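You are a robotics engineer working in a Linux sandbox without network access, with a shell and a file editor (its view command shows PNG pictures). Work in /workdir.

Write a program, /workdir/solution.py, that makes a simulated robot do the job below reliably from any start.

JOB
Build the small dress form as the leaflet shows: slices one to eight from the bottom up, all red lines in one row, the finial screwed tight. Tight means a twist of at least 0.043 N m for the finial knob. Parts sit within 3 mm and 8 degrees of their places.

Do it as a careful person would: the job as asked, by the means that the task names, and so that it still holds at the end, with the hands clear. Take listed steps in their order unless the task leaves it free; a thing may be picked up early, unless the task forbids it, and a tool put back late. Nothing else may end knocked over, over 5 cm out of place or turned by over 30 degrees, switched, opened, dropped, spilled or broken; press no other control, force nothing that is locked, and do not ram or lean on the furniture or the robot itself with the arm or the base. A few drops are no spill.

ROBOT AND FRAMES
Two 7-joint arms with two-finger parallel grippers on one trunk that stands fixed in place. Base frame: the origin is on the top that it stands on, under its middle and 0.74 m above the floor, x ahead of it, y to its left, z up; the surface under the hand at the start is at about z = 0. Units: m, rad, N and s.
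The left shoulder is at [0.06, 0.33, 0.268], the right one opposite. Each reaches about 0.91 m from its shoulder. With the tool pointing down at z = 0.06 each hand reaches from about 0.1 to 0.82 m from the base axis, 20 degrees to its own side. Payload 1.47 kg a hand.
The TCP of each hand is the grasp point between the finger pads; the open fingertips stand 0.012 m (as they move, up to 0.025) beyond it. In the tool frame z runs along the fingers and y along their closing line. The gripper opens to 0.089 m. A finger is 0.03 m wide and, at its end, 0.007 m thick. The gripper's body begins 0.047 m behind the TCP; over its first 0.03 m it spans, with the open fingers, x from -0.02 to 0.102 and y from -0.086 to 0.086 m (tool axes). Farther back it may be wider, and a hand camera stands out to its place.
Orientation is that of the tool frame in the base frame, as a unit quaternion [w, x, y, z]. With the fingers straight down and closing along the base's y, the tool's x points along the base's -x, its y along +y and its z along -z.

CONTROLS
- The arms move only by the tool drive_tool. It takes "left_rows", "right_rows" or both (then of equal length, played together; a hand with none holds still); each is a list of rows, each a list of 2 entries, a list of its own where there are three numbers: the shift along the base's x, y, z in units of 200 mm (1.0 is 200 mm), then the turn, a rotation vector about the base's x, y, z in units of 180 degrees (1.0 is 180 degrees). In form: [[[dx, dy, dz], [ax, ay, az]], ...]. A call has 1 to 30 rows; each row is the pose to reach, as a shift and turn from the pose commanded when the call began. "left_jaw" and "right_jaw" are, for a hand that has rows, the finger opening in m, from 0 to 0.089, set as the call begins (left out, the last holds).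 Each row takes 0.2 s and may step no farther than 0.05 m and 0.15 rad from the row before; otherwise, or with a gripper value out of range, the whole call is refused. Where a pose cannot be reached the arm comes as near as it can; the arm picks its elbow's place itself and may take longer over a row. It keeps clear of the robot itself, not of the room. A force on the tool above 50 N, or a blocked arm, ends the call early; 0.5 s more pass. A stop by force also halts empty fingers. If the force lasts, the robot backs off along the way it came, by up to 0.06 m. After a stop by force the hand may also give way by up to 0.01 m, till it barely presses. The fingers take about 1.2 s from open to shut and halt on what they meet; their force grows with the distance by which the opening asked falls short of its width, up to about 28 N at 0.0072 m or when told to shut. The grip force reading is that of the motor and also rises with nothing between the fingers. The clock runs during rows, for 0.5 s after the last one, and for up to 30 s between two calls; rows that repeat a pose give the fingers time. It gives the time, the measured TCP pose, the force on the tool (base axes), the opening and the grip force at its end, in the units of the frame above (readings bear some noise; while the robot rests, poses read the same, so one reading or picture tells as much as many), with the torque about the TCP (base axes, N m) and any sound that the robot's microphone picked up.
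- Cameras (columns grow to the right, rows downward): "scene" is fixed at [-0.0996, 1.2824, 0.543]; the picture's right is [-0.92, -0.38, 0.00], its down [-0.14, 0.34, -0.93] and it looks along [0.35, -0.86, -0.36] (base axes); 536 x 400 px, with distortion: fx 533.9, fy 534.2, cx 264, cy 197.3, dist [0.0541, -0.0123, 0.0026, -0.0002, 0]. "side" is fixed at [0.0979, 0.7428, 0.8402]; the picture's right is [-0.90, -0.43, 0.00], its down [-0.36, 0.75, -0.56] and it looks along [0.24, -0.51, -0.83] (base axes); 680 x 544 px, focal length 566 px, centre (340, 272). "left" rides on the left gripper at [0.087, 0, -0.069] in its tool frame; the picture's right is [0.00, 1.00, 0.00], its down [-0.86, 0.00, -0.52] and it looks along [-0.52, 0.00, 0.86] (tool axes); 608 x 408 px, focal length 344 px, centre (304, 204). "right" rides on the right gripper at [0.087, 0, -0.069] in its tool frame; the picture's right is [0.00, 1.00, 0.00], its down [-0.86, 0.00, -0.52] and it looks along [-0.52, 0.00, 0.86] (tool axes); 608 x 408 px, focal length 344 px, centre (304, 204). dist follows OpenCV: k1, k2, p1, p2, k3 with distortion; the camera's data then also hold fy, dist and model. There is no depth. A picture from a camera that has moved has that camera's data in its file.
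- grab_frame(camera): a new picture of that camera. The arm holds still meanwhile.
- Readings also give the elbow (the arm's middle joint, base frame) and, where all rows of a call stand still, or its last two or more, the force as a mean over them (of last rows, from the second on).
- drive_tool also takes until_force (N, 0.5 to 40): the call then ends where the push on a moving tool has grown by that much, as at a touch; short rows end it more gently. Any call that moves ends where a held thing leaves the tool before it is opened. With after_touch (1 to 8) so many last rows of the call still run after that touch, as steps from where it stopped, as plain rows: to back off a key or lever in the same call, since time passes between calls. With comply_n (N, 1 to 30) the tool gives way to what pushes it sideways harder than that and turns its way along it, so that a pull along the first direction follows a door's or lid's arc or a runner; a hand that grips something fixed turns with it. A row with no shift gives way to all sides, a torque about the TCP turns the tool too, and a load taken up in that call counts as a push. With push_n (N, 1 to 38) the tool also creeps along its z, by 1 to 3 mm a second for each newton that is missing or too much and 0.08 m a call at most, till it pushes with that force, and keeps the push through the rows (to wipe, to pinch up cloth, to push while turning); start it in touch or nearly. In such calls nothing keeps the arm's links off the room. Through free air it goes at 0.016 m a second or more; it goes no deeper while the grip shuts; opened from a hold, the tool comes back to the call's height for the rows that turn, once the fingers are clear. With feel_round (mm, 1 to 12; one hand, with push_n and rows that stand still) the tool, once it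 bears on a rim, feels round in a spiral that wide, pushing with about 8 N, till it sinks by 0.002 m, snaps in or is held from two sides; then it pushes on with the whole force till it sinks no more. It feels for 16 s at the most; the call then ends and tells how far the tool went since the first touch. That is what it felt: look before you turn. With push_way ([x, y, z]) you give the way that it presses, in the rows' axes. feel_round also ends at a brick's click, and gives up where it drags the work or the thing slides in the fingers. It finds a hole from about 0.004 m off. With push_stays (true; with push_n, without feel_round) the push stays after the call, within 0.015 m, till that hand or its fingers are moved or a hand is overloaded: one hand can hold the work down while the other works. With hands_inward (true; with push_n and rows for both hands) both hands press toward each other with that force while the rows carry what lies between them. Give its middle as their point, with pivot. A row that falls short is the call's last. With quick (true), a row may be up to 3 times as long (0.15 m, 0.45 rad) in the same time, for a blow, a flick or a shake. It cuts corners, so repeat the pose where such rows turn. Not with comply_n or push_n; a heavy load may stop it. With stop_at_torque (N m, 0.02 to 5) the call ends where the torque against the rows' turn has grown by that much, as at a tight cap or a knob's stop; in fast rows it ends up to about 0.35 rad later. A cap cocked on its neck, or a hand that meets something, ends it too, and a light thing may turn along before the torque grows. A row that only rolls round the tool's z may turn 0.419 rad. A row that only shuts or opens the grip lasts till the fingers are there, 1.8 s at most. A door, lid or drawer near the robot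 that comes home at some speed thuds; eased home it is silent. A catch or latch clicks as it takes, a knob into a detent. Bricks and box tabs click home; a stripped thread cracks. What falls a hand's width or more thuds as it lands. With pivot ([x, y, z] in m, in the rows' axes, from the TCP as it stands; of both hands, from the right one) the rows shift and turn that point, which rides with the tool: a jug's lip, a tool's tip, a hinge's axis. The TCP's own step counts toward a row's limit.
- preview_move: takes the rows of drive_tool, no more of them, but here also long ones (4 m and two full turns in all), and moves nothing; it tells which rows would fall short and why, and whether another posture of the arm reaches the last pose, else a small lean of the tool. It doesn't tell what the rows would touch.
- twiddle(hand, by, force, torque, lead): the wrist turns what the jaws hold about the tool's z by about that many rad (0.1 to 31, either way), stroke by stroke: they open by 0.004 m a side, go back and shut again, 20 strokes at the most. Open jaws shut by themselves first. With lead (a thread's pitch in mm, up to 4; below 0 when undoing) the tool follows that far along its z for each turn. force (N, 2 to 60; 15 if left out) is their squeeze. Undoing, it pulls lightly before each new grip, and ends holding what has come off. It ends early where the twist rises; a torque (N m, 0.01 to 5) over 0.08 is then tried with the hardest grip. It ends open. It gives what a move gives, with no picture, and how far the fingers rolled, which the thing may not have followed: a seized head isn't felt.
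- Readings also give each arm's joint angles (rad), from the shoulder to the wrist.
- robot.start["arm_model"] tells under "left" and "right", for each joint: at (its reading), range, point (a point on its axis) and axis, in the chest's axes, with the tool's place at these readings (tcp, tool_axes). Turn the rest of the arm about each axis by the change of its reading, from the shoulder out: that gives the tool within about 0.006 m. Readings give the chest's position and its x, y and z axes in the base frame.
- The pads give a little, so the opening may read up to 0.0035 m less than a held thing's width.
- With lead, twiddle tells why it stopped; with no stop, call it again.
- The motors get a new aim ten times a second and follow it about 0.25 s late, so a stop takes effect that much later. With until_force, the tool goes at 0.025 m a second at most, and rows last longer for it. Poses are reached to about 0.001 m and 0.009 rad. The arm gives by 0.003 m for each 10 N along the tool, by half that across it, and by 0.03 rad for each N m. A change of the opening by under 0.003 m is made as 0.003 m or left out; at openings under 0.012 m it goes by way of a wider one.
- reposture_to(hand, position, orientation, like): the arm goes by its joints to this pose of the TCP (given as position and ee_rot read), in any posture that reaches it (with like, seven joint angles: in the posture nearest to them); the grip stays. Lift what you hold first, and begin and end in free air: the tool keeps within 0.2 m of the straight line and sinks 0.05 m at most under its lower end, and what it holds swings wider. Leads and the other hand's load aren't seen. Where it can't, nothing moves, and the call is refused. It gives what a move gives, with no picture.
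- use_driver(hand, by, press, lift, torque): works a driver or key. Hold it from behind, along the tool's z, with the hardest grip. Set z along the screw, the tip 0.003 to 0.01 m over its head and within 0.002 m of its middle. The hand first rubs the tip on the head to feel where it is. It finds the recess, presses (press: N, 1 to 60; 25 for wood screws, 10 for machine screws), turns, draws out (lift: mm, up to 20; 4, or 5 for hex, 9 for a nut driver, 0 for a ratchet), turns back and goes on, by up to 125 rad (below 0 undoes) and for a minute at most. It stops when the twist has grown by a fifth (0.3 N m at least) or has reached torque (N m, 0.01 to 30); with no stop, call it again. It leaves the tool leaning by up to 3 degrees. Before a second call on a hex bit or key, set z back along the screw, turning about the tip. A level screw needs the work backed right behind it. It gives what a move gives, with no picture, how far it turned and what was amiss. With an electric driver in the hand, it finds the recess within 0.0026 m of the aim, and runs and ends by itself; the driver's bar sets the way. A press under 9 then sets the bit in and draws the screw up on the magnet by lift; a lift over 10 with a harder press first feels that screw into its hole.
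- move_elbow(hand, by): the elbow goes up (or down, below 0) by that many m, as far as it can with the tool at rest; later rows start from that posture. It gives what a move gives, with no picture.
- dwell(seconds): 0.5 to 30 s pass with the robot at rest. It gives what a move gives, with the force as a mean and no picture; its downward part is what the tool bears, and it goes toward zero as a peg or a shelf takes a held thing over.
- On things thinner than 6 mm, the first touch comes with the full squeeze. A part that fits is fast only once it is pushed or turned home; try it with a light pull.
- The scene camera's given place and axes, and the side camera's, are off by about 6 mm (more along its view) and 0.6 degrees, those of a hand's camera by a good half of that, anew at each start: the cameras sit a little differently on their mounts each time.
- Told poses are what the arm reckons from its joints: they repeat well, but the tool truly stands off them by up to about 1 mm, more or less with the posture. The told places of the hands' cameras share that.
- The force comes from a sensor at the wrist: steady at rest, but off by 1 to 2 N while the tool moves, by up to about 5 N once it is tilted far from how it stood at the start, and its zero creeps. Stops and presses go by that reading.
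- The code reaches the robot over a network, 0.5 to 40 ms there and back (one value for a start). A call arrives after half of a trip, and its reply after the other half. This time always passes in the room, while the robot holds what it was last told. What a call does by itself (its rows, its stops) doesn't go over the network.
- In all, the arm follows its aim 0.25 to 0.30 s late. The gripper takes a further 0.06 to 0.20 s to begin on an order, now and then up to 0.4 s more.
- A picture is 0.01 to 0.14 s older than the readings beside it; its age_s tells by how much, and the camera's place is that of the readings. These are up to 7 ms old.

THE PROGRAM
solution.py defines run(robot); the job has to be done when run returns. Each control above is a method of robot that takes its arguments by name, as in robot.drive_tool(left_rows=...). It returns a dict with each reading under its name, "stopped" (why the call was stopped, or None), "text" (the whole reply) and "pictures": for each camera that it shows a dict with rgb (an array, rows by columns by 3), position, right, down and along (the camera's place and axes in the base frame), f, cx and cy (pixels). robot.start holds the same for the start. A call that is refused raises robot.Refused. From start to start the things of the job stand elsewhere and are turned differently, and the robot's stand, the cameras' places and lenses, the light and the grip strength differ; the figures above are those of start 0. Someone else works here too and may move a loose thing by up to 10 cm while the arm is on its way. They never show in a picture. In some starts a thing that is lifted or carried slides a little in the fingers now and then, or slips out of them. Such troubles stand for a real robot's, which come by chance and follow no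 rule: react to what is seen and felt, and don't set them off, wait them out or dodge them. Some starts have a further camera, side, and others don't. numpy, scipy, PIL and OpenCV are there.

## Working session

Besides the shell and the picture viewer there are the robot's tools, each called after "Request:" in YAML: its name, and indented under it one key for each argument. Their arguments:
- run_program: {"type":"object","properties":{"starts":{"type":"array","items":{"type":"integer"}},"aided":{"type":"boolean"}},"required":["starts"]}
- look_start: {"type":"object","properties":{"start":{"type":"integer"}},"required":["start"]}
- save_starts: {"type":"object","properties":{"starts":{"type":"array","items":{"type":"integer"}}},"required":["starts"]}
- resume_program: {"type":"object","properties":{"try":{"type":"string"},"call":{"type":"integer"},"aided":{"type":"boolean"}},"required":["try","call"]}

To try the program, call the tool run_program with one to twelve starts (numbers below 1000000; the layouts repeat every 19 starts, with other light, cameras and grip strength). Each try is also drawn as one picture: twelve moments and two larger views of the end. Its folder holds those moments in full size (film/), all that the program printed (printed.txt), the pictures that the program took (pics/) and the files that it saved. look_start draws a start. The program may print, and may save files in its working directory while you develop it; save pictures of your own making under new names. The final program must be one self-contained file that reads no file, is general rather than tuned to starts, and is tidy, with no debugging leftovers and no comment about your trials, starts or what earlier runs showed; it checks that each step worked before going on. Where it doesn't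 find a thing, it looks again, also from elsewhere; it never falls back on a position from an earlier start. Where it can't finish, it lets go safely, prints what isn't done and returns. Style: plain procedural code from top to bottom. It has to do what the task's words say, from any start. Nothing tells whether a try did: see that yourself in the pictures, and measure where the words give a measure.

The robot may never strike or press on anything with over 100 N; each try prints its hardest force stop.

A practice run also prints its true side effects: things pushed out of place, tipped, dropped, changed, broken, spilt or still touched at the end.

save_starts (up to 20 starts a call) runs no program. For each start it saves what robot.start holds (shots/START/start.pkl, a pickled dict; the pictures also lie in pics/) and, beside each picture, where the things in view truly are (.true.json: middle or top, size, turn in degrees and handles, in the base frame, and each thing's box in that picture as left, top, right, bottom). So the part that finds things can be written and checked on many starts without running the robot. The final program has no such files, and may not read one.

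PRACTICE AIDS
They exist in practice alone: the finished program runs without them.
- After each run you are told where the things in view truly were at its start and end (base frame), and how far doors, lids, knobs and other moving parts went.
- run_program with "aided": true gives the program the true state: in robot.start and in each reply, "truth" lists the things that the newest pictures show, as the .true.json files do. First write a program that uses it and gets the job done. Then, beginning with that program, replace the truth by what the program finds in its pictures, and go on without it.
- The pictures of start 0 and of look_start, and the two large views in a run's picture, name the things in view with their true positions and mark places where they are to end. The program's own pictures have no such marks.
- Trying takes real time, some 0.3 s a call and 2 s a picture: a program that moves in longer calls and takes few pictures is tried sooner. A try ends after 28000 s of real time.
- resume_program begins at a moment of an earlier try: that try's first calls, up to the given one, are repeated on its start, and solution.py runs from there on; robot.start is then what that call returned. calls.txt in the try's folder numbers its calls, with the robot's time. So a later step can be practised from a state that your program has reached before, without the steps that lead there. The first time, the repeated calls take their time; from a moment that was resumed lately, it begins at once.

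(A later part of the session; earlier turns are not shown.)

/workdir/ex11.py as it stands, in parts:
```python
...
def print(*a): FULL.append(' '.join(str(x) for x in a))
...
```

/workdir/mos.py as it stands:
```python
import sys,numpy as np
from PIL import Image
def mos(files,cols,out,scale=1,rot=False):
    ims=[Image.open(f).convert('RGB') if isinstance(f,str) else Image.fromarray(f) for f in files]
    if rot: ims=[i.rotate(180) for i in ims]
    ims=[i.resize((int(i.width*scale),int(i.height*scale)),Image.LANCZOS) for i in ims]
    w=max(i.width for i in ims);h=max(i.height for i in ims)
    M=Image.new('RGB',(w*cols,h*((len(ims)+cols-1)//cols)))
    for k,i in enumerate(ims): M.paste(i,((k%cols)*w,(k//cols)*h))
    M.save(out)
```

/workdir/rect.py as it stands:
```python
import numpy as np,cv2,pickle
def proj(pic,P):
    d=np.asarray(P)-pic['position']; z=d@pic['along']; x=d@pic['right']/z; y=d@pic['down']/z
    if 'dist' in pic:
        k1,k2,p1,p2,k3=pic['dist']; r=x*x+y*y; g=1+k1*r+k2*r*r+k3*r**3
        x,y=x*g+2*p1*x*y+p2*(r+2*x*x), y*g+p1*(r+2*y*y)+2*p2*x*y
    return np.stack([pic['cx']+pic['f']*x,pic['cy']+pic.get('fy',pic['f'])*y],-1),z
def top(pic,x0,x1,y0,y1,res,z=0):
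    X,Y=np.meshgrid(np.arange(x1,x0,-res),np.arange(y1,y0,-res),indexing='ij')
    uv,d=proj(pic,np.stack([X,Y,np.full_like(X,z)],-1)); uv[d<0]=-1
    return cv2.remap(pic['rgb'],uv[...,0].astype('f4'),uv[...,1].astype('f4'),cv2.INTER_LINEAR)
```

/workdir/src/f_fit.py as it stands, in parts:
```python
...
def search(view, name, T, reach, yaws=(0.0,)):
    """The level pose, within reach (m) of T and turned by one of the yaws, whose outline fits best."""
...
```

```bash
cd /workdir; cat src/k_build.py src/l_screw.py src/m_run.py src/z_dbg.py ex11.py ex12.py
```

```text
# ---------------------------------------------------------------- setting a part on the form

def pose_in_hand(view, name, held):
    """The held part's pose in the tool's frame as this view shows it, or None if it isn't there."""
    keyed = MODELS[name]["period"] > 0
    T = search(view, name, view["tool"] @ held, 0.005, np.radians([0, -4, 4, -8, 8, -12, 12]) if keyed else [0])
    T, _ = refine([view], name, T, [0.003, 0.003, 0.002, 0.03, 0.03, 0.1 if keyed else 1e-5])
    return inverse(view["tool"]) @ T if edge_score(view, name, T) > 0.4 else None


def aim_on_top(job, view, name):
    """The pose at which the part is to go on, measured from the form's top; None if the top isn't there."""
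    top = job["top"]
    T = measure([view], top, seat_of(job, top), 0.01)
    if edge_score(view, top, T) < 0.36:
        return None
    off = (T - seat_of(job, top))[:2, 3]
    if np.linalg.norm(off) > 0.004:
        job["form"] = shift(*off, 0) @ job["form"]
    askew = wrap(yaw_of(T) - yaw_of(job["form"]), MODELS[top]["period"] or 1e-9)
    return upright(*T[:2, 3], SEATS[name], yaw_of(job["form"]) + askew)


def press_home(job, hand, name, seat, held, feel):
    """Lowers the held part onto the pegs, and if it may, feels round for them. True if it went home."""
    goal = seat @ inverse(held)
    if name == "finial":
        return lower(job, hand, goal, 5) < 0.0063
    if name == "neck block":    # nothing shows how its square socket is turned, so it is tried in small steps
        for roll in np.arange(0.0, 1.6, 0.075):
            goal = seat @ turn(0, 0, -roll) @ inverse(held)
            if roll:
                glide(job, hand, shift(0, 0, 0.003) @ tool_pose(job, hand))
                glide(job, hand, shift(0, 0, 0.0105) @ goal, 0.001)
            if lower(job, hand, goal, 5) < 0.002 or jaw_of(job, hand) < 0.004:
                return True
        return False
    if lower(job, hand, goal, 7) > 0.0025 and feel and jaw_of(job, hand) > 0.004:
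        drive(job, hand, [(np.zeros(3), np.zeros(3))] * 3, push_n=8, feel_round=3)
    return (tool_pose(job, hand) - goal)[2, 3] < 0.0025


def square_up(job, hand, name, held):
    """Brings the seated part, within the joints' play, to the form's axis and red line, so that errors don't add up."""
    if MODELS[name]["period"]:
        held = pose_in_hand(look(job, hand), name, held)
    if held is not None:
        T = tool_pose(job, hand) @ held
        off = (job["form"] - T)[:2, 3]
        off = unit(off) * np.clip(np.linalg.norm(off) - 0.0008, 0, 0.002)
        askew = np.clip(wrap(yaw_of(T) - yaw_of(job["form"]), MODELS[name]["period"] or 1e-9), -0.2, 0.2)
        if np.linalg.norm(off) > 0.0003 or abs(askew) > 0.02:
            glide(job, hand, shift(*off, 0) @ T @ turn(0, 0, -askew) @ inverse(held), 0.0005)


def set_on(job, hand, name, held, width):
    """Brings the held part to the form and seats it. True if it went home; the hand then still holds it."""
    for attempt in range(4):
        spins = seat_turns(name)
        strokes = [seat_stroke(name, seat_of(job, name) @ spin, held) for spin in spins]
        Q, gaps = postures(job, hand, strokes, "form")
        best = np.argmax(np.minimum(gaps, 0.02) - 0.001 * np.abs(Q - joints(job, hand)).max(1))
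        if gaps[best] < -0.003 or not travel(job, hand, strokes[best][0], Q[best]) or not holding(job, hand, width):
            return False
        view = look(job, hand)
        held = pose_in_hand(view, name, held)
        if held is None:
            return False
        seat = aim_on_top(job, covered_by(view, name, view["tool"] @ held), name)
        if seat is None:
            back_off(job, hand, 0.04)
            if not find_form(job):
                return False
            park(job, other_hand(hand))
            continue
        seat = seat @ spins[best]
        for height, stride in ((0.024, 0.015), (0.013, 0.006)):
            if holding(job, hand, width):
                glide(job, hand, shift(0, 0, height) @ seat @ inverse(held), stride)
        again = pose_in_hand(look(job, hand), name, held)
        if again is not None and np.abs(apply(again - held, MODELS[name]["vertices"])[:, :2]).max() > 0.0012:
            held = again
            glide(job, hand, shift(0, 0, 0.013) @ seat @ inverse(held), 0.003)
        if holding(job, hand, width) and press_home(job, hand, name, seat, held, attempt > 0):
            if holding(job, hand, width) and name != "finial":
                square_up(job, hand, name, held)
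            return holding(job, hand, width)
        back_off(job, hand, 0.04)
        if not holding(job, hand, width):
            return False
    return False


def is_seated(job, view, name):
    """Whether the view shows the part on its seat."""
    seat = seat_of(job, name)
    T = measure([view], name, seat, 0.006)
    x, y, z = (T - seat)[:3, 3]
    askew = wrap(yaw_of(T) - yaw_of(seat), MODELS[name]["period"] or 1e-9)
    return edge_score(view, name, T) > 0.36 and np.hypot(x, y) < 0.005 and abs(askew) < 0.14 \
        and z < (0.007 if name == "finial" else 0.0035)


def plan_grip(job, name):
    """The hand and grip for a part, and whether that grip also serves to set it on the form."""
    hands = hands_near(job, whereabouts(job)[name][0][1, 3])
    for leans, to_seat in (((0,), True), ((0,), False), (LEANS, False)):
        for hand in hands:
            park(job, other_hand(hand))
            grip = choose_grip(job, hand, name, leans, to_seat)
            if grip is not None:
                return hand, grip, to_seat
    return None, None, False


def add_part(job, name):
    """Finds a part and sets it on the form, by way of a free spot if it lies awkwardly. True if it is on."""
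    last = None
    for _ in range(10):
        if not look_for(job, [name], last):
            return False
        last = whereabouts(job)[name][0]
        hand, grip, to_seat = plan_grip(job, name)
        if hand is None:
            forget(job, name)
            continue
        places = [upright(*last[:2, 3], 0, yaw_of(last))]
        if not to_seat:
            places = free_spots(job, hand, name) + places
        held = pick(job, hand, name, *grip)
        if held is None:
            continue
        if to_seat and set_on(job, hand, name, held, grip[1]):
            let_go(job, hand)
            if is_seated(job, look(job, hand), name):
                return True
        elif holding(job, hand, grip[1]):
            T = put_down(job, hand, name, held, grip[1], places)
            if T is not None:
                job["sightings"].append((2.0, name, shift(0, 0, TRAY / 2) @ T, look(job, hand)))
        if name not in whereabouts(job):
            last = tool_pose(job, hand)
            set_jaw(job, hand, 0.02)
    return False


# ---------------------------------------------------------------- screwing the finial tight

def side_grips():
    """Level grips on the chest, each (the tool's pose in the form's frame, the width held, a drawback)."""
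    holds = [(-0.0048, 0.166, yaw, 0, 0.0547, 0) for yaw in (0, np.pi)]
    holds += [(0, 0.15, yaw, rise, 0.073, 0.005) for yaw in (np.pi / 2, -np.pi / 2) for rise in (0, 0.2)]
    return [(pointing_down(0, y, z, yaw + skew, rise - np.pi / 2) @ shift(0, 0, -0.006), width, drawback + 0.06 * abs(skew))
            for y, z, yaw, rise, width, drawback in holds for skew in (0, 0.2, -0.2)]


def plan_steadying(job, hand):
    """The hand's best grip on the form's chest as (merit, tool in the form's frame, width, posture before it)."""
    options = [option for option in side_grips() for _ in range(24)]
    tools = job["form"] @ np.array([option[0] for option in options])
    strokes = np.stack([tools @ shift(0, 0, -0.085), tools], 1)
    Q = elbow_up(job["arm"][hand], strokes[:, 0], job["chance"].uniform(-1.5, 1.5, len(tools)))
    Q, gaps = stroke_postures(job, hand, strokes, Q + job["chance"].normal(size=Q.shape) * [0, 0.3, 0, 0.3, 1.5, 0.6, 2], "form")
    merit = np.minimum(gaps, 0.025) - [option[2] for option in options] - 0.001 * np.abs(Q - joints(job, hand)).sum(1)
    best = np.argmax(merit - (gaps < 0.003))
    return (merit[best] if gaps[best] >= 0.003 else -1.0, *options[best][:2], Q[best])


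def measure_torso(job, hand):
    """The pose of the pile of slices as a level hand sees it, or None if it isn't there."""
    view = look(job, hand)
    T, _ = refine([view], "torso", job["form"], [0.004, 0.004, 0.0005, 0.001, 0.001, 0.02], (20, 8, 6, 5, 4, 3, 2, 2))
    return T if edge_score(view, "torso", T) > 0.3 else None


def steady(job, hand, G, width, posture):
    """Takes the form by its chest. True if the hand holds it."""
    set_jaw(job, hand, OPEN)
    if not travel(job, hand, job["form"] @ G @ shift(0, 0, -0.085), posture):
        return False
    T = measure_torso(job, hand)
    if T is None:
        return False
    if glide(job, hand, shift(*(T - job["form"])[:2, 3], 0) @ job["form"] @ G, 0.008, until_force=5):
        set_jaw(job, hand, 0)
        if holding(job, hand, width):
            return True
    release_form(job, hand)
    return False


def release_form(job, hand):
    set_jaw(job, hand, OPEN)
    back_off(job, hand, 0.085)


def screw_down(job, hand):
    """Turns the finial till the twist has risen to what is asked. True if it has and the finial is down."""
    width = 2 * MODELS["finial"]["radius"]
    G = pointing_down(0, 0, 0.007 + fingertip(width), 0)
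    tools = [seat_of(job, "finial") @ spin @ G for spin in seat_turns("finial")]
    strokes = [[shift(0, 0, 0.06) @ tool, *(tool @ turn(0, 0, roll) for roll in (0, 1.05, 2.1, 3.15))] for tool in tools]
    Q, gaps = postures(job, hand, strokes, "form")
    best = np.argmax(np.minimum(gaps, 0.02) - 0.002 * np.abs(np.abs(Q[:, 6]) - np.pi / 2))
    set_jaw(job, hand, width + 0.012)
    if gaps[best] < 0 or not travel(job, hand, strokes[best][0], Q[best]):
        return False
    view = look(job, hand)
    T = measure([view], "finial", shift(0, 0, 0.003) @ seat_of(job, "finial"), 0.008)
    if edge_score(view, "finial", T) < 0.4:
        return False
    tight = False
    if glide(job, hand, shift(*(T - seat_of(job, "finial"))[:3, 3]) @ tools[best], 0.008, until_force=5):
        for _ in range(12):
            reply = call(job, "twiddle", hand=hand, by=25, force=15, torque=TWIST, lead=1.0)
            tight = "rose to the torque" in reply["text"]
            if tight or reply["stopped"]:
                break
    if tight:    # the screwing has dragged the neck block to one end of its play: bring it back to the middle
        set_jaw(job, hand, 0)
        glide(job, hand, tool_pose(job, hand) @ turn(0, 0, -0.1))
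    set_jaw(job, hand, width + 0.012)
    back_off(job, hand)
    view = look(job, hand)
    T = measure([view], "finial", seat_of(job, "finial"), 0.008)
    return tight and edge_score(view, "finial", T) > 0.4 and T[2, 3] < SEATS["finial"] + 0.002


def tighten(job):
    """One hand steadies the form while the other screws the finial down. True if it is tight."""
    for attempt in range(4):
        if attempt and not find_form(job):
            return False
        for hand in HANDS:
            park(job, hand)
        plans = {hand: plan_steadying(job, hand) for hand in HANDS}
        holder = max(HANDS, key=lambda hand: plans[hand][0] + 0.01 * attempt * job["chance"].random())
        if plans[holder][0] > -1 and steady(job, holder, *plans[holder][1:]):
            tight = screw_down(job, other_hand(holder))
            park(job, other_hand(holder))
            release_form(job, holder)
            if tight:
                return measure_torso(job, holder) is not None
    return False


# ---------------------------------------------------------------- the job

def build(job):
    """Does the job's steps in their order. Gives what isn't done, or None."""
    if not get_ready(job):
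        return "the foot wasn't found or didn't stay in place, so nothing is built"
    for name in loose_parts(job):
        if not add_part(job, name):
            return "these parts are not on the form: " + ", ".join(loose_parts(job))
        job["top"] = name
        print(name, "is on")
    return None if tighten(job) else "the finial isn't known to be tight"


def run(robot):
    job = new_job(robot)
    undone = build(job)
    for hand in HANDS:
        park(job, hand)
    print("Not done: " + undone if undone else "The dress form is built and its finial is tight.")

import pickle, time
LOG=[]
STD=('time','left_','right_','chest','left joints','right joints')
LONG=dict(zip(ORDER,['dress form foot','turned stem','oval plate','thigh slice','hip slice','high hip slice','waist slice','midriff slice','bust slice','chest slice','shoulder slice','neck block','finial knob']))
np.set_printoptions(suppress=True,linewidth=200)
def call(job, control, **arguments):
    try:
        reply = getattr(job["robot"], control)(**arguments)
    except job["robot"].Refused as e:
        print('   ! refused',control,str(e)[:300]); raise
    job["now"].update(reply)
    job['n']=job.get('n',0)+1
    ex=[l for l in reply['text'].split('\n') if not l.startswith(STD) and l!='taken']
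    if (ex or reply['stopped']) and not (control=='preview_move' and 'short' not in reply['text']): print('   !',job['n'],'t%.0f'%job['now']['time'],control,'|'.join(ex)[:360].replace('; the commanded pose now lies on the row\'s line, as far along as the tool got',''))
    if control=='grab_frame':
        c=arguments['camera']; p=reply['pictures'][c]
        if c in HANDS: job.setdefault('lag',[]).append(dif(tool_pose(job,c),told_camera(p)@inverse(job['told mount'][c])))
        LOG.append({'n':job['n'],'tag':job.get('tag',''),'cam':c,'pic':p,'mount':job['mount'].get(c),'told':job['told mount'].get(c),'read':{k:v for k,v in job['now'].items() if k not in('pictures','arm_model','text')}})
    return reply
def status(job,h,tag=''):
    r=job['now']; T=tool_pose(job,h)
    print(tag,h,'#%d t%.1f'%(job.get('n',0),r['time']),(T[:3,3]*1000).round(1),'yaw %.1f'%np.degrees(yaw_of(T)),'F',r[h+'_wrist_force'],'M',r[h+'_moment'],'w',r[h+'_grip_width'],r[h+'_gripper_force'])
def savelog():
    for l in LOG:
        if not isinstance(l['pic']['rgb'],bytes): l['pic']={**l['pic'],'rgb':cv2.imencode('.png',l['pic']['rgb'])[1].tobytes()}
    pickle.dump(LOG,open('log.pkl','wb'))
def dif(A,B):
    E=inverse(A)@B; return np.r_[E[:3,3]*1000,np.degrees(rotvec(E))].round(1)
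def true_pose(t,name):
    b=MODELS[name]['body']; return upright(t['centre'][0],t['centre'][1],t['foot_top_z'][0],np.radians(t['yaw']))@shift(0,-(b[:,1].max()+b[:,1].min())/2,0)
def truth_now(job,name):
    for t in job['now'].get('truth',[]):
        if t['name']==LONG[name]: return true_pose(t,name)
def note(*fits):
    LOG[-1].setdefault('fits',[]).extend(fits)
def aided_job(robot):
    T={t['name']:t for t in robot.start['truth']}; fc=T['dress form foot']['centre']
    job={'robot':robot,'arm':{h:build_arm(robot.start,h) for h in HANDS},'now':dict(robot.start),'form':true_pose(T['dress form foot'],'foot'),'top':'foot',
         'parts':{n:true_pose(T[LONG[n]],n) for n in ORDER[1:] if LONG[n] in T},'trays':[upright(*t['centre'][:2],0,np.radians(t['yaw'])) for n,t in T.items() if 'tray' in n],
         'room':{'leaflet':T['dress form leaflet']['centre'][0]-0.105,'middle':fc[1]}}
    job['told mount']={h:inverse(tool_pose(job,h))@told_camera(robot.start['pictures'][h]) for h in HANDS}; job['mount']=dict(job['told mount'])
    return job

def stack(job,tag):
    o=[]; F=None
    for n in ORDER:
        T=job.get('truths',{}).get(n)
        if n=='foot': F=T
        if T is not None and F is not None: d=dif(F@shift(0,0,SEATS[n]),T); o.append('%s(%.1f,%.1f,%.0f,%.0f)'%(n[:2]+n[-1],d[0],d[1],d[2],d[5]))
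    print(tag,' '.join(o))
def short(x):
    if isinstance(x,np.ndarray) and x.shape==(4,4): return '[%.3f %.3f %.3f y%.0f t%.0f]'%(*x[:3,3],np.degrees(yaw_of(x)),np.degrees(min(tilt_of(x),np.pi-tilt_of(x))))
    if isinstance(x,(tuple,list)): return '('+','.join(short(y) for y in x if not isinstance(y,dict))+')' if len(x)<5 else '..'
    if isinstance(x,np.ndarray): return '.'
    if isinstance(x,(float,np.floating)): return '%.4f'%x
    return str(x)
FULL=[]
def traced(fname,quiet=lambda r:False):
    f=globals()[fname]
    def g(job,*a,**k):
        old=job.get('tag',''); job['tag']=fname+' '+' '.join(x for x in a if isinstance(x,str))
        r=f(job,*a,**k); job['tag']=old
        line='#%d t%.0f %s %s -> %s'%(job.get('n',0),job['now']['time'],fname,' '.join(x for x in a if isinstance(x,str)),short(r))
        FULL.append(line)
        if not quiet(r): say(line)
        return r
    globals()[fname]=g
import builtins
def say(*a): builtins.print(*a)
def print(*a): FULL.append(' '.join(str(x) for x in a))
traced('put_down',lambda r:r is not None); traced('square_up',lambda r:True)
for n in 'find_form calibrate tighten steady screw_down'.split(): traced(n,lambda r:bool(r))
for n in 'get_ready look_for set_on is_seated press_home add_part'.split(): traced(n,lambda r:bool(r))
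for n in 'travel park'.split(): traced(n,lambda r:True)
for n in 'pick aim_on_top measure_torso'.split(): traced(n,lambda r:r is not None)
traced('plan_grip',lambda r:r[0] is not None); traced('lower',lambda r:True); traced('plan_steadying',lambda r:True)
_measure=measure
def measure(views,name,T,reach,tilt=0.002):
    R=_measure(views,name,T,reach,tilt)
    if reach!=0.004 and LOG:
        note((name,R)); tr=truth_now(JOB,name)
        print('   measure',name,dif(T,R),'edge %.2f'%edge_score(views[-1],name,R),'truth',dif(tr,R) if tr is not None else '')
    return R
_pih=pose_in_hand
def pose_in_hand(view,name,held):
    R=_pih(view,name,held); tr=truth_now(JOB,name)
    if R is None: say('#%d in hand none'%JOB['n'],name)
    else:
        note((name,view['tool']@R)); print('   in hand',name,dif(held,R),'edge %.2f'%edge_score(view,name,view['tool']@R),'truth',dif(tr,view['tool']@R) if tr is not None else '')
    return R
_new_job=new_job
def new_job(robot):
    global JOB
    JOB=_new_job(robot); return JOB
_add_part=add_part
def add_part(job,name):
    pickle.dump({k:v for k,v in job.items() if k in('arm','room','form','top','told mount','mount','n')}|{'sightings':[(a,b,c) for a,b,c,d in job['sightings']]},open('st_%s.pkl'%name.replace(' ',''),'wb'))
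    return _add_part(job,name)
_run=run
def run(robot):
    try: _run(robot); say(FULL[-1],'t%.0f'%JOB['now']['time'],'calls',JOB['n'],'cpu %.0f'%time.process_time(),'lower',sum('lower' in l for l in FULL),'left tool',sum('left the tool' in l for l in FULL),'travel fails',sum('travel' in l and 'False' in l for l in FULL),'leant',sum('leant' in l for l in FULL),'staged',sum('put_down' in l for l in FULL))
    finally: savelog(); open('full.txt','w').write('\n'.join(FULL))

def stack(job,tag):
    call(job,'grab_frame',camera='scene'); o=[]
    for n in ORDER:
        T=truth_now(job,n)
        if T is not None: d=dif(job['form']@shift(0,0,SEATS[n]),T); o.append('%s(%.0f,%.0f,%.0f)'%(n[:2]+n[-1],d[0],d[1],d[5]))
    print(tag,' '.join(o[3:]))
def mz(job):
    call(job,'dwell',seconds=0.5); return 'Mz %.3f %.3f w %.4f %.4f'%(job['now']['left_moment'][2],job['now']['right_moment'][2],jaw_of(job,'left'),jaw_of(job,'right'))
def run(robot):
    job={**STATE,'robot':robot,'now':dict(robot.start)}
    stack(job,'before'); status(job,'right'); status(job,'left')
    set_jaw(job,'right',0); status(job,'right'); stack(job,'full')
    for k in range(3):
        r=call(job,'twiddle',hand='left',by=25,force=15,torque=0.06,lead=1.0); print(mz(job)); stack(job,'tw')
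        if 'twist' in r['text']: break
    set_jaw(job,'left',0); print(mz(job))
    for k in range(10):
        drive(job,'left',[(np.zeros(3),np.array([0,0,-0.025]))]); print(k,'%.1f'%np.degrees(yaw_of(tool_pose(job,'left'))),mz(job))
        if k%2: stack(job,'  ')
        if abs(job['now']['left_moment'][2])>0.3: break
```

View /workdir/start0/pics/000_side.png

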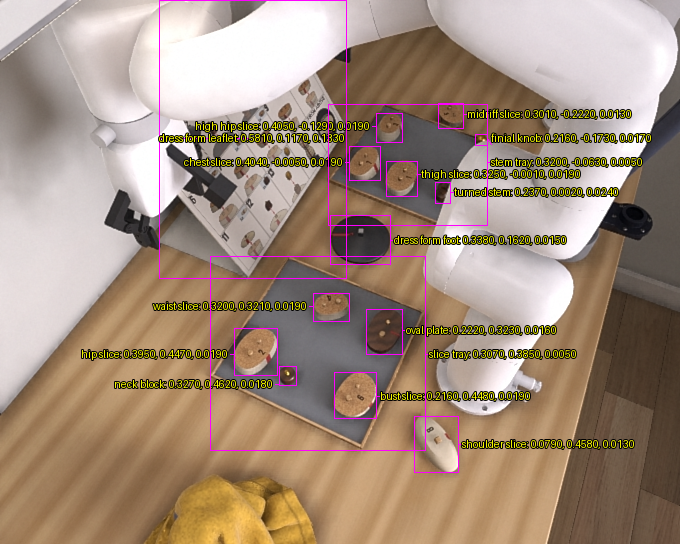

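```bash
cd /workdir; ls runs | tail -20; cat lay.txt | head -40; cat dev.py show.py yaws.py
```

```text
017_start33
018_start19
018_start25
018_start8
019_start19
019_start25
020_start25
020_start8
021_start39
021_start40
021_start42
021_start47
021_start48
021_start49
021_start50
021_start51
021_start53
021_start54
021_start55
021_start56
== 0 ['scene', 'right', 'left', 'side'] [0.4933, 0.4239, 0.2854] [0.459, -0.0589, 0.2485] [-0.0001, -0.0001, 0.2679]
   dress form foot      [0.338, 0.162, 0.015] [0.11, 0.11, 0.03] 110.0 0 [0.0, 0.03] 
   turned stem          [0.237, 0.002, 0.024] [0.028, 0.028, 0.036] -93.0 0 [0.006, 0.042] 
   oval plate           [0.222, 0.323, 0.016] [0.08, 0.052, 0.02] -90.0 0 [0.006, 0.026] 
   thigh slice          [0.325, -0.001, 0.019] [0.084, 0.056, 0.026] -89.0 0 [0.006, 0.032] 
   hip slice            [0.395, 0.447, 0.019] [0.084, 0.056, 0.026] -97.0 0 [0.006, 0.032] 
   high hip slice       [0.405, -0.129, 0.019] [0.077, 0.052, 0.026] -84.0 0 [0.006, 0.032] 
   waist slice          [0.32, 0.321, 0.019] [0.063, 0.042, 0.026] 41.0 0 [0.006, 0.032] 
   midriff slice        [0.301, -0.222, 0.013] [0.066, 0.047, 0.026] 136.0 0 [0.0, 0.026] 
   bust slice           [0.216, 0.448, 0.019] [0.075, 0.055, 0.026] -99.0 0 [0.006, 0.032] 
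   chest slice          [0.404, -0.005, 0.019] [0.086, 0.055, 0.026] -91.0 0 [0.006, 0.032] 
   shoulder slice       [0.079, 0.458, 0.013] [0.089, 0.047, 0.026] -35.0 0 [0.0, 0.026] 
   neck block           [0.327, 0.462, 0.018] [0.026, 0.026, 0.024] -56.0 0 [0.006, 0.03] 
   finial knob          [0.216, -0.173, 0.017] [0.022, 0.022, 0.021] -119.0 0 [0.006, 0.027] 
   dress form leaflet   [0.581, 0.117, 0.133] [0.42, 0.193, 0.265] -89.0 0 [0.0, 0.265] 
   stem tray            [0.32, -0.063, 0.005] [0.256, 0.264, 0.01] -93.0 0 [0.0, 0.01] 
   slice tray           [0.307, 0.385, 0.005] [0.256, 0.264, 0.01] -90.0 0 [0.0, 0.01] 
== 1 ['scene', 'right', 'left', 'side'] [0.3865, -0.0609, 0.3182] [0.4312, -0.4738, 0.2464] [-0.0001, -0.0003, 0.268]
   dress form foot      [0.283, -0.095, 0.015] [0.11, 0.11, 0.03] -95.0 0 [0.0, 0.03] 
   turned stem          [0.262, -0.252, 0.024] [0.028, 0.028, 0.036] -98.0 0 [0.006, 0.042] 
   oval plate           [0.272, 0.073, 0.016] [0.08, 0.052, 0.02] -90.0 0 [0.006, 0.026] 
   thigh slice          [0.349, -0.263, 0.019] [0.084, 0.056, 0.026] -94.0 0 [0.006, 0.032] 
   hip slice            [0.445, 0.197, 0.019] [0.084, 0.056, 0.026] -97.0 0 [0.006, 0.032] 
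   high hip slice       [0.419, -0.379, 0.019] [0.077, 0.052, 0.026] 68.0 0 [0.006, 0.032] 
   waist slice          [0.356, 0.073, 0.019] [0.063, 0.042, 0.026] -93.0 0 [0.006, 0.032] 
   midriff slice        [0.328, -0.386, 0.019] [0.066, 0.047, 0.026] -92.0 0 [0.006, 0.032] 
   bust slice           [0.136, 0.175, 0.013] [0.075, 0.055, 0.026] 75.0 0 [0.0, 0.026] 
   chest slice          [0.428, -0.274, 0.019] [0.086, 0.055, 0.026] -96.0 0 [0.006, 0.032] 
   shoulder slice       [0.335, 0.17, 0.019] [0.089, 0.047, 0.026] 158.0 0 [0.006, 0.032] 
   neck block           [0.414, 0.09, 0.018] [0.026, 0.026, 0.024] 126.0 0 [0.006, 0.03] 
   finial knob          [0.276, -0.351, 0.017] [0.022, 0.022, 0.021] 174.0 0 [0.006, 0.027] 
   stem tray            [0.339, -0.325, 0.005] [0.256, 0.264, 0.01] -98.0 0 [0.0, 0.01] 
   dress form leaflet   [0.616, -0.065, 0.133] [0.42, 0.193, 0.265] -89.0 0 [0.0, 0.265] 
   slice tray           [0.357, 0.135, 0.005] [0.256, 0.264, 0.01] -90.0 0 [0.0, 0.01] 
== 2 ['scene', 'right', 'left', 'side'] [0.4488, 0.4091, 0.2383] [0.4616, -0.0302, 0.2775] [0.0, 0.0001, 0.268]
   dress form foot      [0.378, 0.207, 0.015] [0.11, 0.11, 0.03] 119.0 0 [0.0, 0.03] 
   turned stem          [0.162, 0.05, 0.018] [0.028, 0.028, 0.036] 171.0 0 [0.0, 0.036] 
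   oval plate           [0.272, 0.373, 0.016] [0.08, 0.052, 0.02] -90.0 0 [0.006, 0.026] 
   thigh slice          [0.359, 0.047, 0.019] [0.084, 0.056, 0.026] -86.0 0 [0.006, 0.032] 
   hip slice            [0.445, 0.497, 0.019] [0.084, 0.056, 0.026] -97.0 0 [0.006, 0.032] 
import pickle,glob,os,sys,time,json
from mos import mos
from rect import proj
for _f in sorted(glob.glob('/workdir/src/[a-y]_*.py')): exec(compile(open(_f).read(),_f,'exec'))
def load(run):
    L=pickle.load(open(glob.glob(f'/workdir/runs/{run}*/log.pkl')[0],'rb'))
    for l in L:
        if isinstance(l['pic']['rgb'],bytes): l['pic']['rgb']=cv2.imdecode(np.frombuffer(l['pic']['rgb'],np.uint8),1)
    return L
def start_of(s): return pickle.load(open(f'/workdir/shots/{s%19}/start.pkl','rb'))
TRUTH=pickle.load(open('/workdir/truth0.pkl','rb'))
def crop(l,c,half,size=300):
    uv,z=proj(l['pic'],np.array(c,float)); r=half*l['pic']['f']/z
    M=np.array([[2*r/size,0,uv[0]-r],[0,2*r/size,uv[1]-r]])
    return cv2.warpAffine(l['pic']['rgb'],M,(size,size),flags=cv2.INTER_CUBIC|cv2.WARP_INVERSE_MAP)[::-1,::-1]

MOUNT = shift(0.0868, 0, -0.0694) @ turn(0, -0.5425, 0) @ turn(0, 0, np.pi / 2)
NAME=dict(zip(ORDER,['dress form foot','turned stem','oval plate','thigh slice','hip slice','high hip slice','waist slice','midriff slice','bust slice','chest slice','shoulder slice','neck block','finial knob']))
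SHORT={v:k for k,v in NAME.items()}
def true_pose(t,name):
    b=MODELS[name]['body']; return upright(t['centre'][0],t['centre'][1],t['foot_top_z'][0],np.radians(t['yaw']))@shift(0,-(b[:,1].max()+b[:,1].min())/2,0)
def views_of(L,pred=lambda l:True):
    out=[]
    for l in L:
        if l['cam'] in HANDS and pred(l):
            v=make_view(l['pic'],told_camera(l['pic'])@inverse(l.get('told',MOUNT)),l.get('mount',MOUNT),l['read'][l['cam']+'_grip_width']); v['tag']=l['tag']; v['l']=l; v['hand']=l['cam']; out.append(v)
    return out
def draw(v,lines,size=400,half=None):
    if isinstance(lines,dict): lines=[lines]
    pl=np.vstack([l['places'] for l in lines])
    if len(pl)==0: return cv2.resize(v['rgb'].astype(np.uint8),(size,size))[::-1,::-1]
    c=(pl.min(0)+pl.max(0))/2; r=half or (np.ptp(pl,axis=0).max()*0.6+4); k=size/(2*r)
    im=cv2.warpAffine(v['rgb'],np.array([[1/k,0,c[0]-r],[0,1/k,c[1]-r]]),(size,size),flags=cv2.INTER_CUBIC|cv2.WARP_INVERSE_MAP).clip(0,255).astype(np.uint8)
    for j,line in enumerate(lines):
      for i,p in enumerate(line['places']):
        q=((p-c+r)*k*16).astype(int); cv2.circle(im,tuple(q),16,(0,255,255) if line['red'][i] else [(0,255,0),(255,0,255),(0,0,255)][j%3],-1,cv2.LINE_AA,4)
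    return im[::-1,::-1]
def dif(A,B):
    E=inverse(A)@B; return np.r_[E[:3,3]*1000,np.degrees(rotvec(E))].round(1)
from dev import *
run=sys.argv[1]; L=load(run); V=views_of(L)
sel=[int(a) for a in sys.argv[2:]]
if len(sel)==2 and sel[0]<sel[1]: V=[v for v in V if sel[0]<=v['l']['n']<=sel[1]]
elif sel: V=[v for v in V if v['l']['n'] in sel]
ims=[]
for v in V:
    im=cv2.resize(v['rgb'].astype(np.uint8),None,fx=1,fy=1)
    for j,(n,T) in enumerate(v['l'].get('fits',[])):
        line=outline(v,MODELS[n],T,5)
        for p in line['places']: cv2.circle(im,tuple((p*16).astype(int)),12,[(0,255,0),(255,0,255),(0,0,255)][j%3],-1,cv2.LINE_AA,4)
    im=im[::-1,::-1].copy(); cv2.putText(im,f"{v['l']['n']} {v['hand']} {v['tag']}",(5,18),0,0.6,(0,0,255),2); ims.append(im)
mos(ims,3,'v/a.png')
from t3 import *
L=load(sys.argv[1]); n0=int(sys.argv[2]); T={}
for l in L:
    tr={SHORT[t['name']]:true_pose(t,SHORT[t['name']]) for t in l['read'].get('truth',[]) if t['name'] in SHORT}; T.update(tr)
    if l['n']>=n0: print(l['n'],l['tag'][:14],' '.join('%s(%.0f,%.0f,%.0f)'%(n[:2]+n[-1],*dif(T['foot']@shift(0,0,SEATS[n]),tr[n])[[0,1,5]]) for n in ORDER if n in tr and np.linalg.norm((tr[n]-T['foot'])[:2,3])<0.02),'foot',T['foot'][:2,3].round(3).tolist(),round(np.degrees(yaw_of(T['foot']))))
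```

```bash
cd /workdir; grep -l "left the tool" runs/*/full.txt; for r in 021_start56 018_start19 019_start19; do echo == $r; grep -B8 -A14 "left the tool" runs/$r/full.txt | cut -c1-260 | head -70; done; ls runs/021_start56
```

```text
runs/015_start19/full.txt
runs/021_start56/full.txt
== 021_start56
#244 t314 look_for  -> True
#245 t318 travel left -> True
#245 t318 park left -> True
#245 t318 plan_grip slice 7 -> (right,([-0.001 0.000 0.044 y-90 t0],0.0316,.),True)
#247 t320 travel right -> True
   measure slice 7 [ 0.5 -0.4  1.  -0.  -0.   0. ] edge 0.69 truth [ 0.3  0.7  0.1 -0.   0.  -0. ]
   measure slice 7 [-0.  -0.2  0.  -0.  -0.   0. ] edge 0.62 truth [ 0.2  0.5  0.1 -0.   0.  -0. ]
#253 t328 pick right slice 7 -> [-0.000 0.001 0.044 y-90 t0]
   ! 254 t330 reposture_to stopped (right hand): the held thing left the tool; the commanded pose is now the measured one
#254 t330 travel right -> False
#254 t330 set_on right slice 7 -> False
#255 t331 park left -> True
#256 t332 travel right -> True
#257 t332 look_for  -> True
#257 t332 park left -> True
#257 t332 plan_grip slice 7 -> (right,([-0.001 0.000 0.044 y-90 t0],0.0316,.),True)
#259 t335 travel right -> True
   measure slice 7 [-0.3  0.2 -0.  -0.   0.  -0.1] edge 0.67 truth [ 0.7  0.2  0.1 -0.   0.  -0.4]
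   measure slice 7 [-0.1 -0.   0.  -0.   0.  -0. ] edge 0.60 truth [ 0.5  0.1  0.2 -0.1  0.  -0.4]
#265 t341 pick right slice 7 -> [0.000 0.001 0.044 y-90 t0]
#267 t345 travel right -> True
   in hand slice 7 [-0.3 -0.5  0.7  0.7  0.1 -0.1] edge 0.67 truth [-0.4  1.3  0.1  0.6  0.2 -0.7]
   measure slice 6 [-1.1  0.2 -0.3 -0.  -0.   0.6] edge 0.58 truth [ 0.1  0.9 -0.3 -0.  -0.  -0.2]
== 018_start19
== 019_start19
calls.txt
film
film.png
full.txt
log.pkl
pics
printed.txt
solution.py
st_finial.pkl
st_neckblock.pkl
st_plate.pkl
st_slice1.pkl
st_slice2.pkl
st_slice3.pkl
st_slice4.pkl
st_slice5.pkl
st_slice6.pkl
st_slice7.pkl
st_slice8.pkl
st_stem.pklgrep: runs/018_start19/full.txt: No such file or directory
grep: runs/019_start19/full.txt: No such file or directory
```

```bash
cd /workdir; grep -B6 -A12 "left the tool" runs/015_start19/full.txt | cut -c1-240; sed -n 250,258p runs/021_start56/calls.txt | cut -c1-400; grep -h "in hand" runs/02*/full.txt runs/01[5-7]*/full.txt | awk '{print}' | python3 -c "
import sys,re,numpy as np
for l in sys.stdin:
    m=re.search(r'in hand (.*?) \[(.*?)\] edge (\S+)',l)
    if m:
        d=np.array(m.group(2).split(),float)
        if np.abs(d[:3]).max()>2.5 or np.abs(d[3:5]).max()>3 or (abs(d[5])>4 and 'stem' not in l): print(l.strip()[:150])
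"
```

```text
#266 t357 travel left -> True
#266 t357 park left -> True
#266 t357 plan_grip slice 5 -> (right,([-0.001 -0.000 0.044 y90 t0],0.0316,.),True)
#268 t359 travel right -> True
   measure slice 5 [-0.3  0.1  0.  -0.   0.   0.1] edge 0.67 truth [-0.1 -0.5 -0.8 -0.   0.   0. ]
   measure slice 5 [ 0.1 -0.1  0.3 -0.   0.  -0.1] edge 0.56 truth [ 0.  -0.6 -0.4 -0.   0.  -0. ]
   ! 274 t366 drive_tool stopped in row 5 (right hand): the held thing left the tool; the commanded pose is now the measured one
#274 t366 pick right slice 5 -> None
#274 t366 park left -> True
#275 t368 travel right -> True
#276 t368 look_for  -> True
#276 t368 park left -> True
#276 t368 plan_grip slice 5 -> (right,([-0.001 -0.000 0.044 y90 t0],0.0316,.),True)
#278 t370 travel right -> True
   measure slice 5 [ 0.1 -0.1 -0.  -0.  -0.  -0.2] edge 0.67 truth [-0.  -0.6 -0.7 -0.   0.  -0.1]
   measure slice 5 [-0.  -0.2  0.3 -0.  -0.   0.1] edge 0.57 truth [-0.1 -0.8 -0.4 -0.  -0.   0.1]
#284 t377 pick right slice 5 -> [0.000 -0.001 0.044 y90 t0]
#285 t380 travel right -> True
   measure slice 4 [ 0.5 -1.5 -0.3 -0.   0.  -0.1] edge 0.52 truth [ 0.2 -0.8 -0.3 -0.   0.  -0. ]
--
#344 t468 park right -> True
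#344 t468 plan_grip slice 8 -> (left,([0.000 0.000 0.044 y-90 t0],0.0080,.),True)
#347 t473 travel left -> True
   measure slice 8 [-0.6  1.5  2.9 -0.   0.   0.4] edge 0.73 truth [ 0.4  0.9 -0.1 -0.   0.   0.4]
   measure slice 8 [ 0.1  0.1  0.1 -0.   0.  -0.1] edge 0.72 truth [ 0.5  1.   0.  -0.   0.   0.3]
#353 t480 pick left slice 8 -> [0.000 0.000 0.044 y-90 t0]
   ! 354 t482 reposture_to stopped (left hand): the held thing left the tool; the commanded pose is now the measured one
#354 t482 travel left -> False
#354 t482 set_on left slice 8 -> False
#355 t483 park right -> True
#356 t485 travel left -> True
#357 t485 look_for  -> True
#357 t485 park right -> True
#357 t485 plan_grip slice 8 -> (left,([0.000 0.000 0.044 y-90 t0],0.0080,.),True)
#359 t487 travel left -> True
   measure slice 8 [ 0.8 -0.2  0.2 -0.  -0.  -0.1] edge 0.71 truth [ 1.2  1.2 -0.  -0.   0.   0. ]
   measure slice 8 [ 0.   0.1  0.2 -0.   0.   0. ] edge 0.72 truth [ 1.3  1.4  0.1 -0.1  0.   0. ]
#365 t494 pick left slice 8 -> [-0.000 0.000 0.044 y-90 t0]
#367 t498 travel left -> True
250 323.5 s grab_frame
251 325.3 s drive_tool
252 326.4 s drive_tool
253 327.9 s drive_tool
254 329.5 s reposture_to
255 330.7 s drive_tool
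256 331.9 s reposture_to
257 331.9 s grab_frame
258 333.3 s drive_tool
in hand slice 6 [-0.1 -0.5 -0.4  0.3  0.4  4.3] edge 0.64 truth [-0.1 -0.1  0.4  0.4  0.3 -0.6]
in hand slice 5 [ 0.5 -0.2  0.5 -0.2 -0.1  5. ] edge 0.63 truth [-0.5 -0.2  0.9 -0.2 -0.2 -0.1]
in hand slice 7 [0.1 1.2 0.  5.  0.1 0. ] edge 0.70 truth [-0.2  1.1  2.9  5.   0.3 -0.5]
in hand slice 2 [ 0.  -2.  -1.3 -3.7 -0.3  0.6] edge 0.61 truth [-0.3 -0.6  3.6 -3.4 -0.3  0.9]
```

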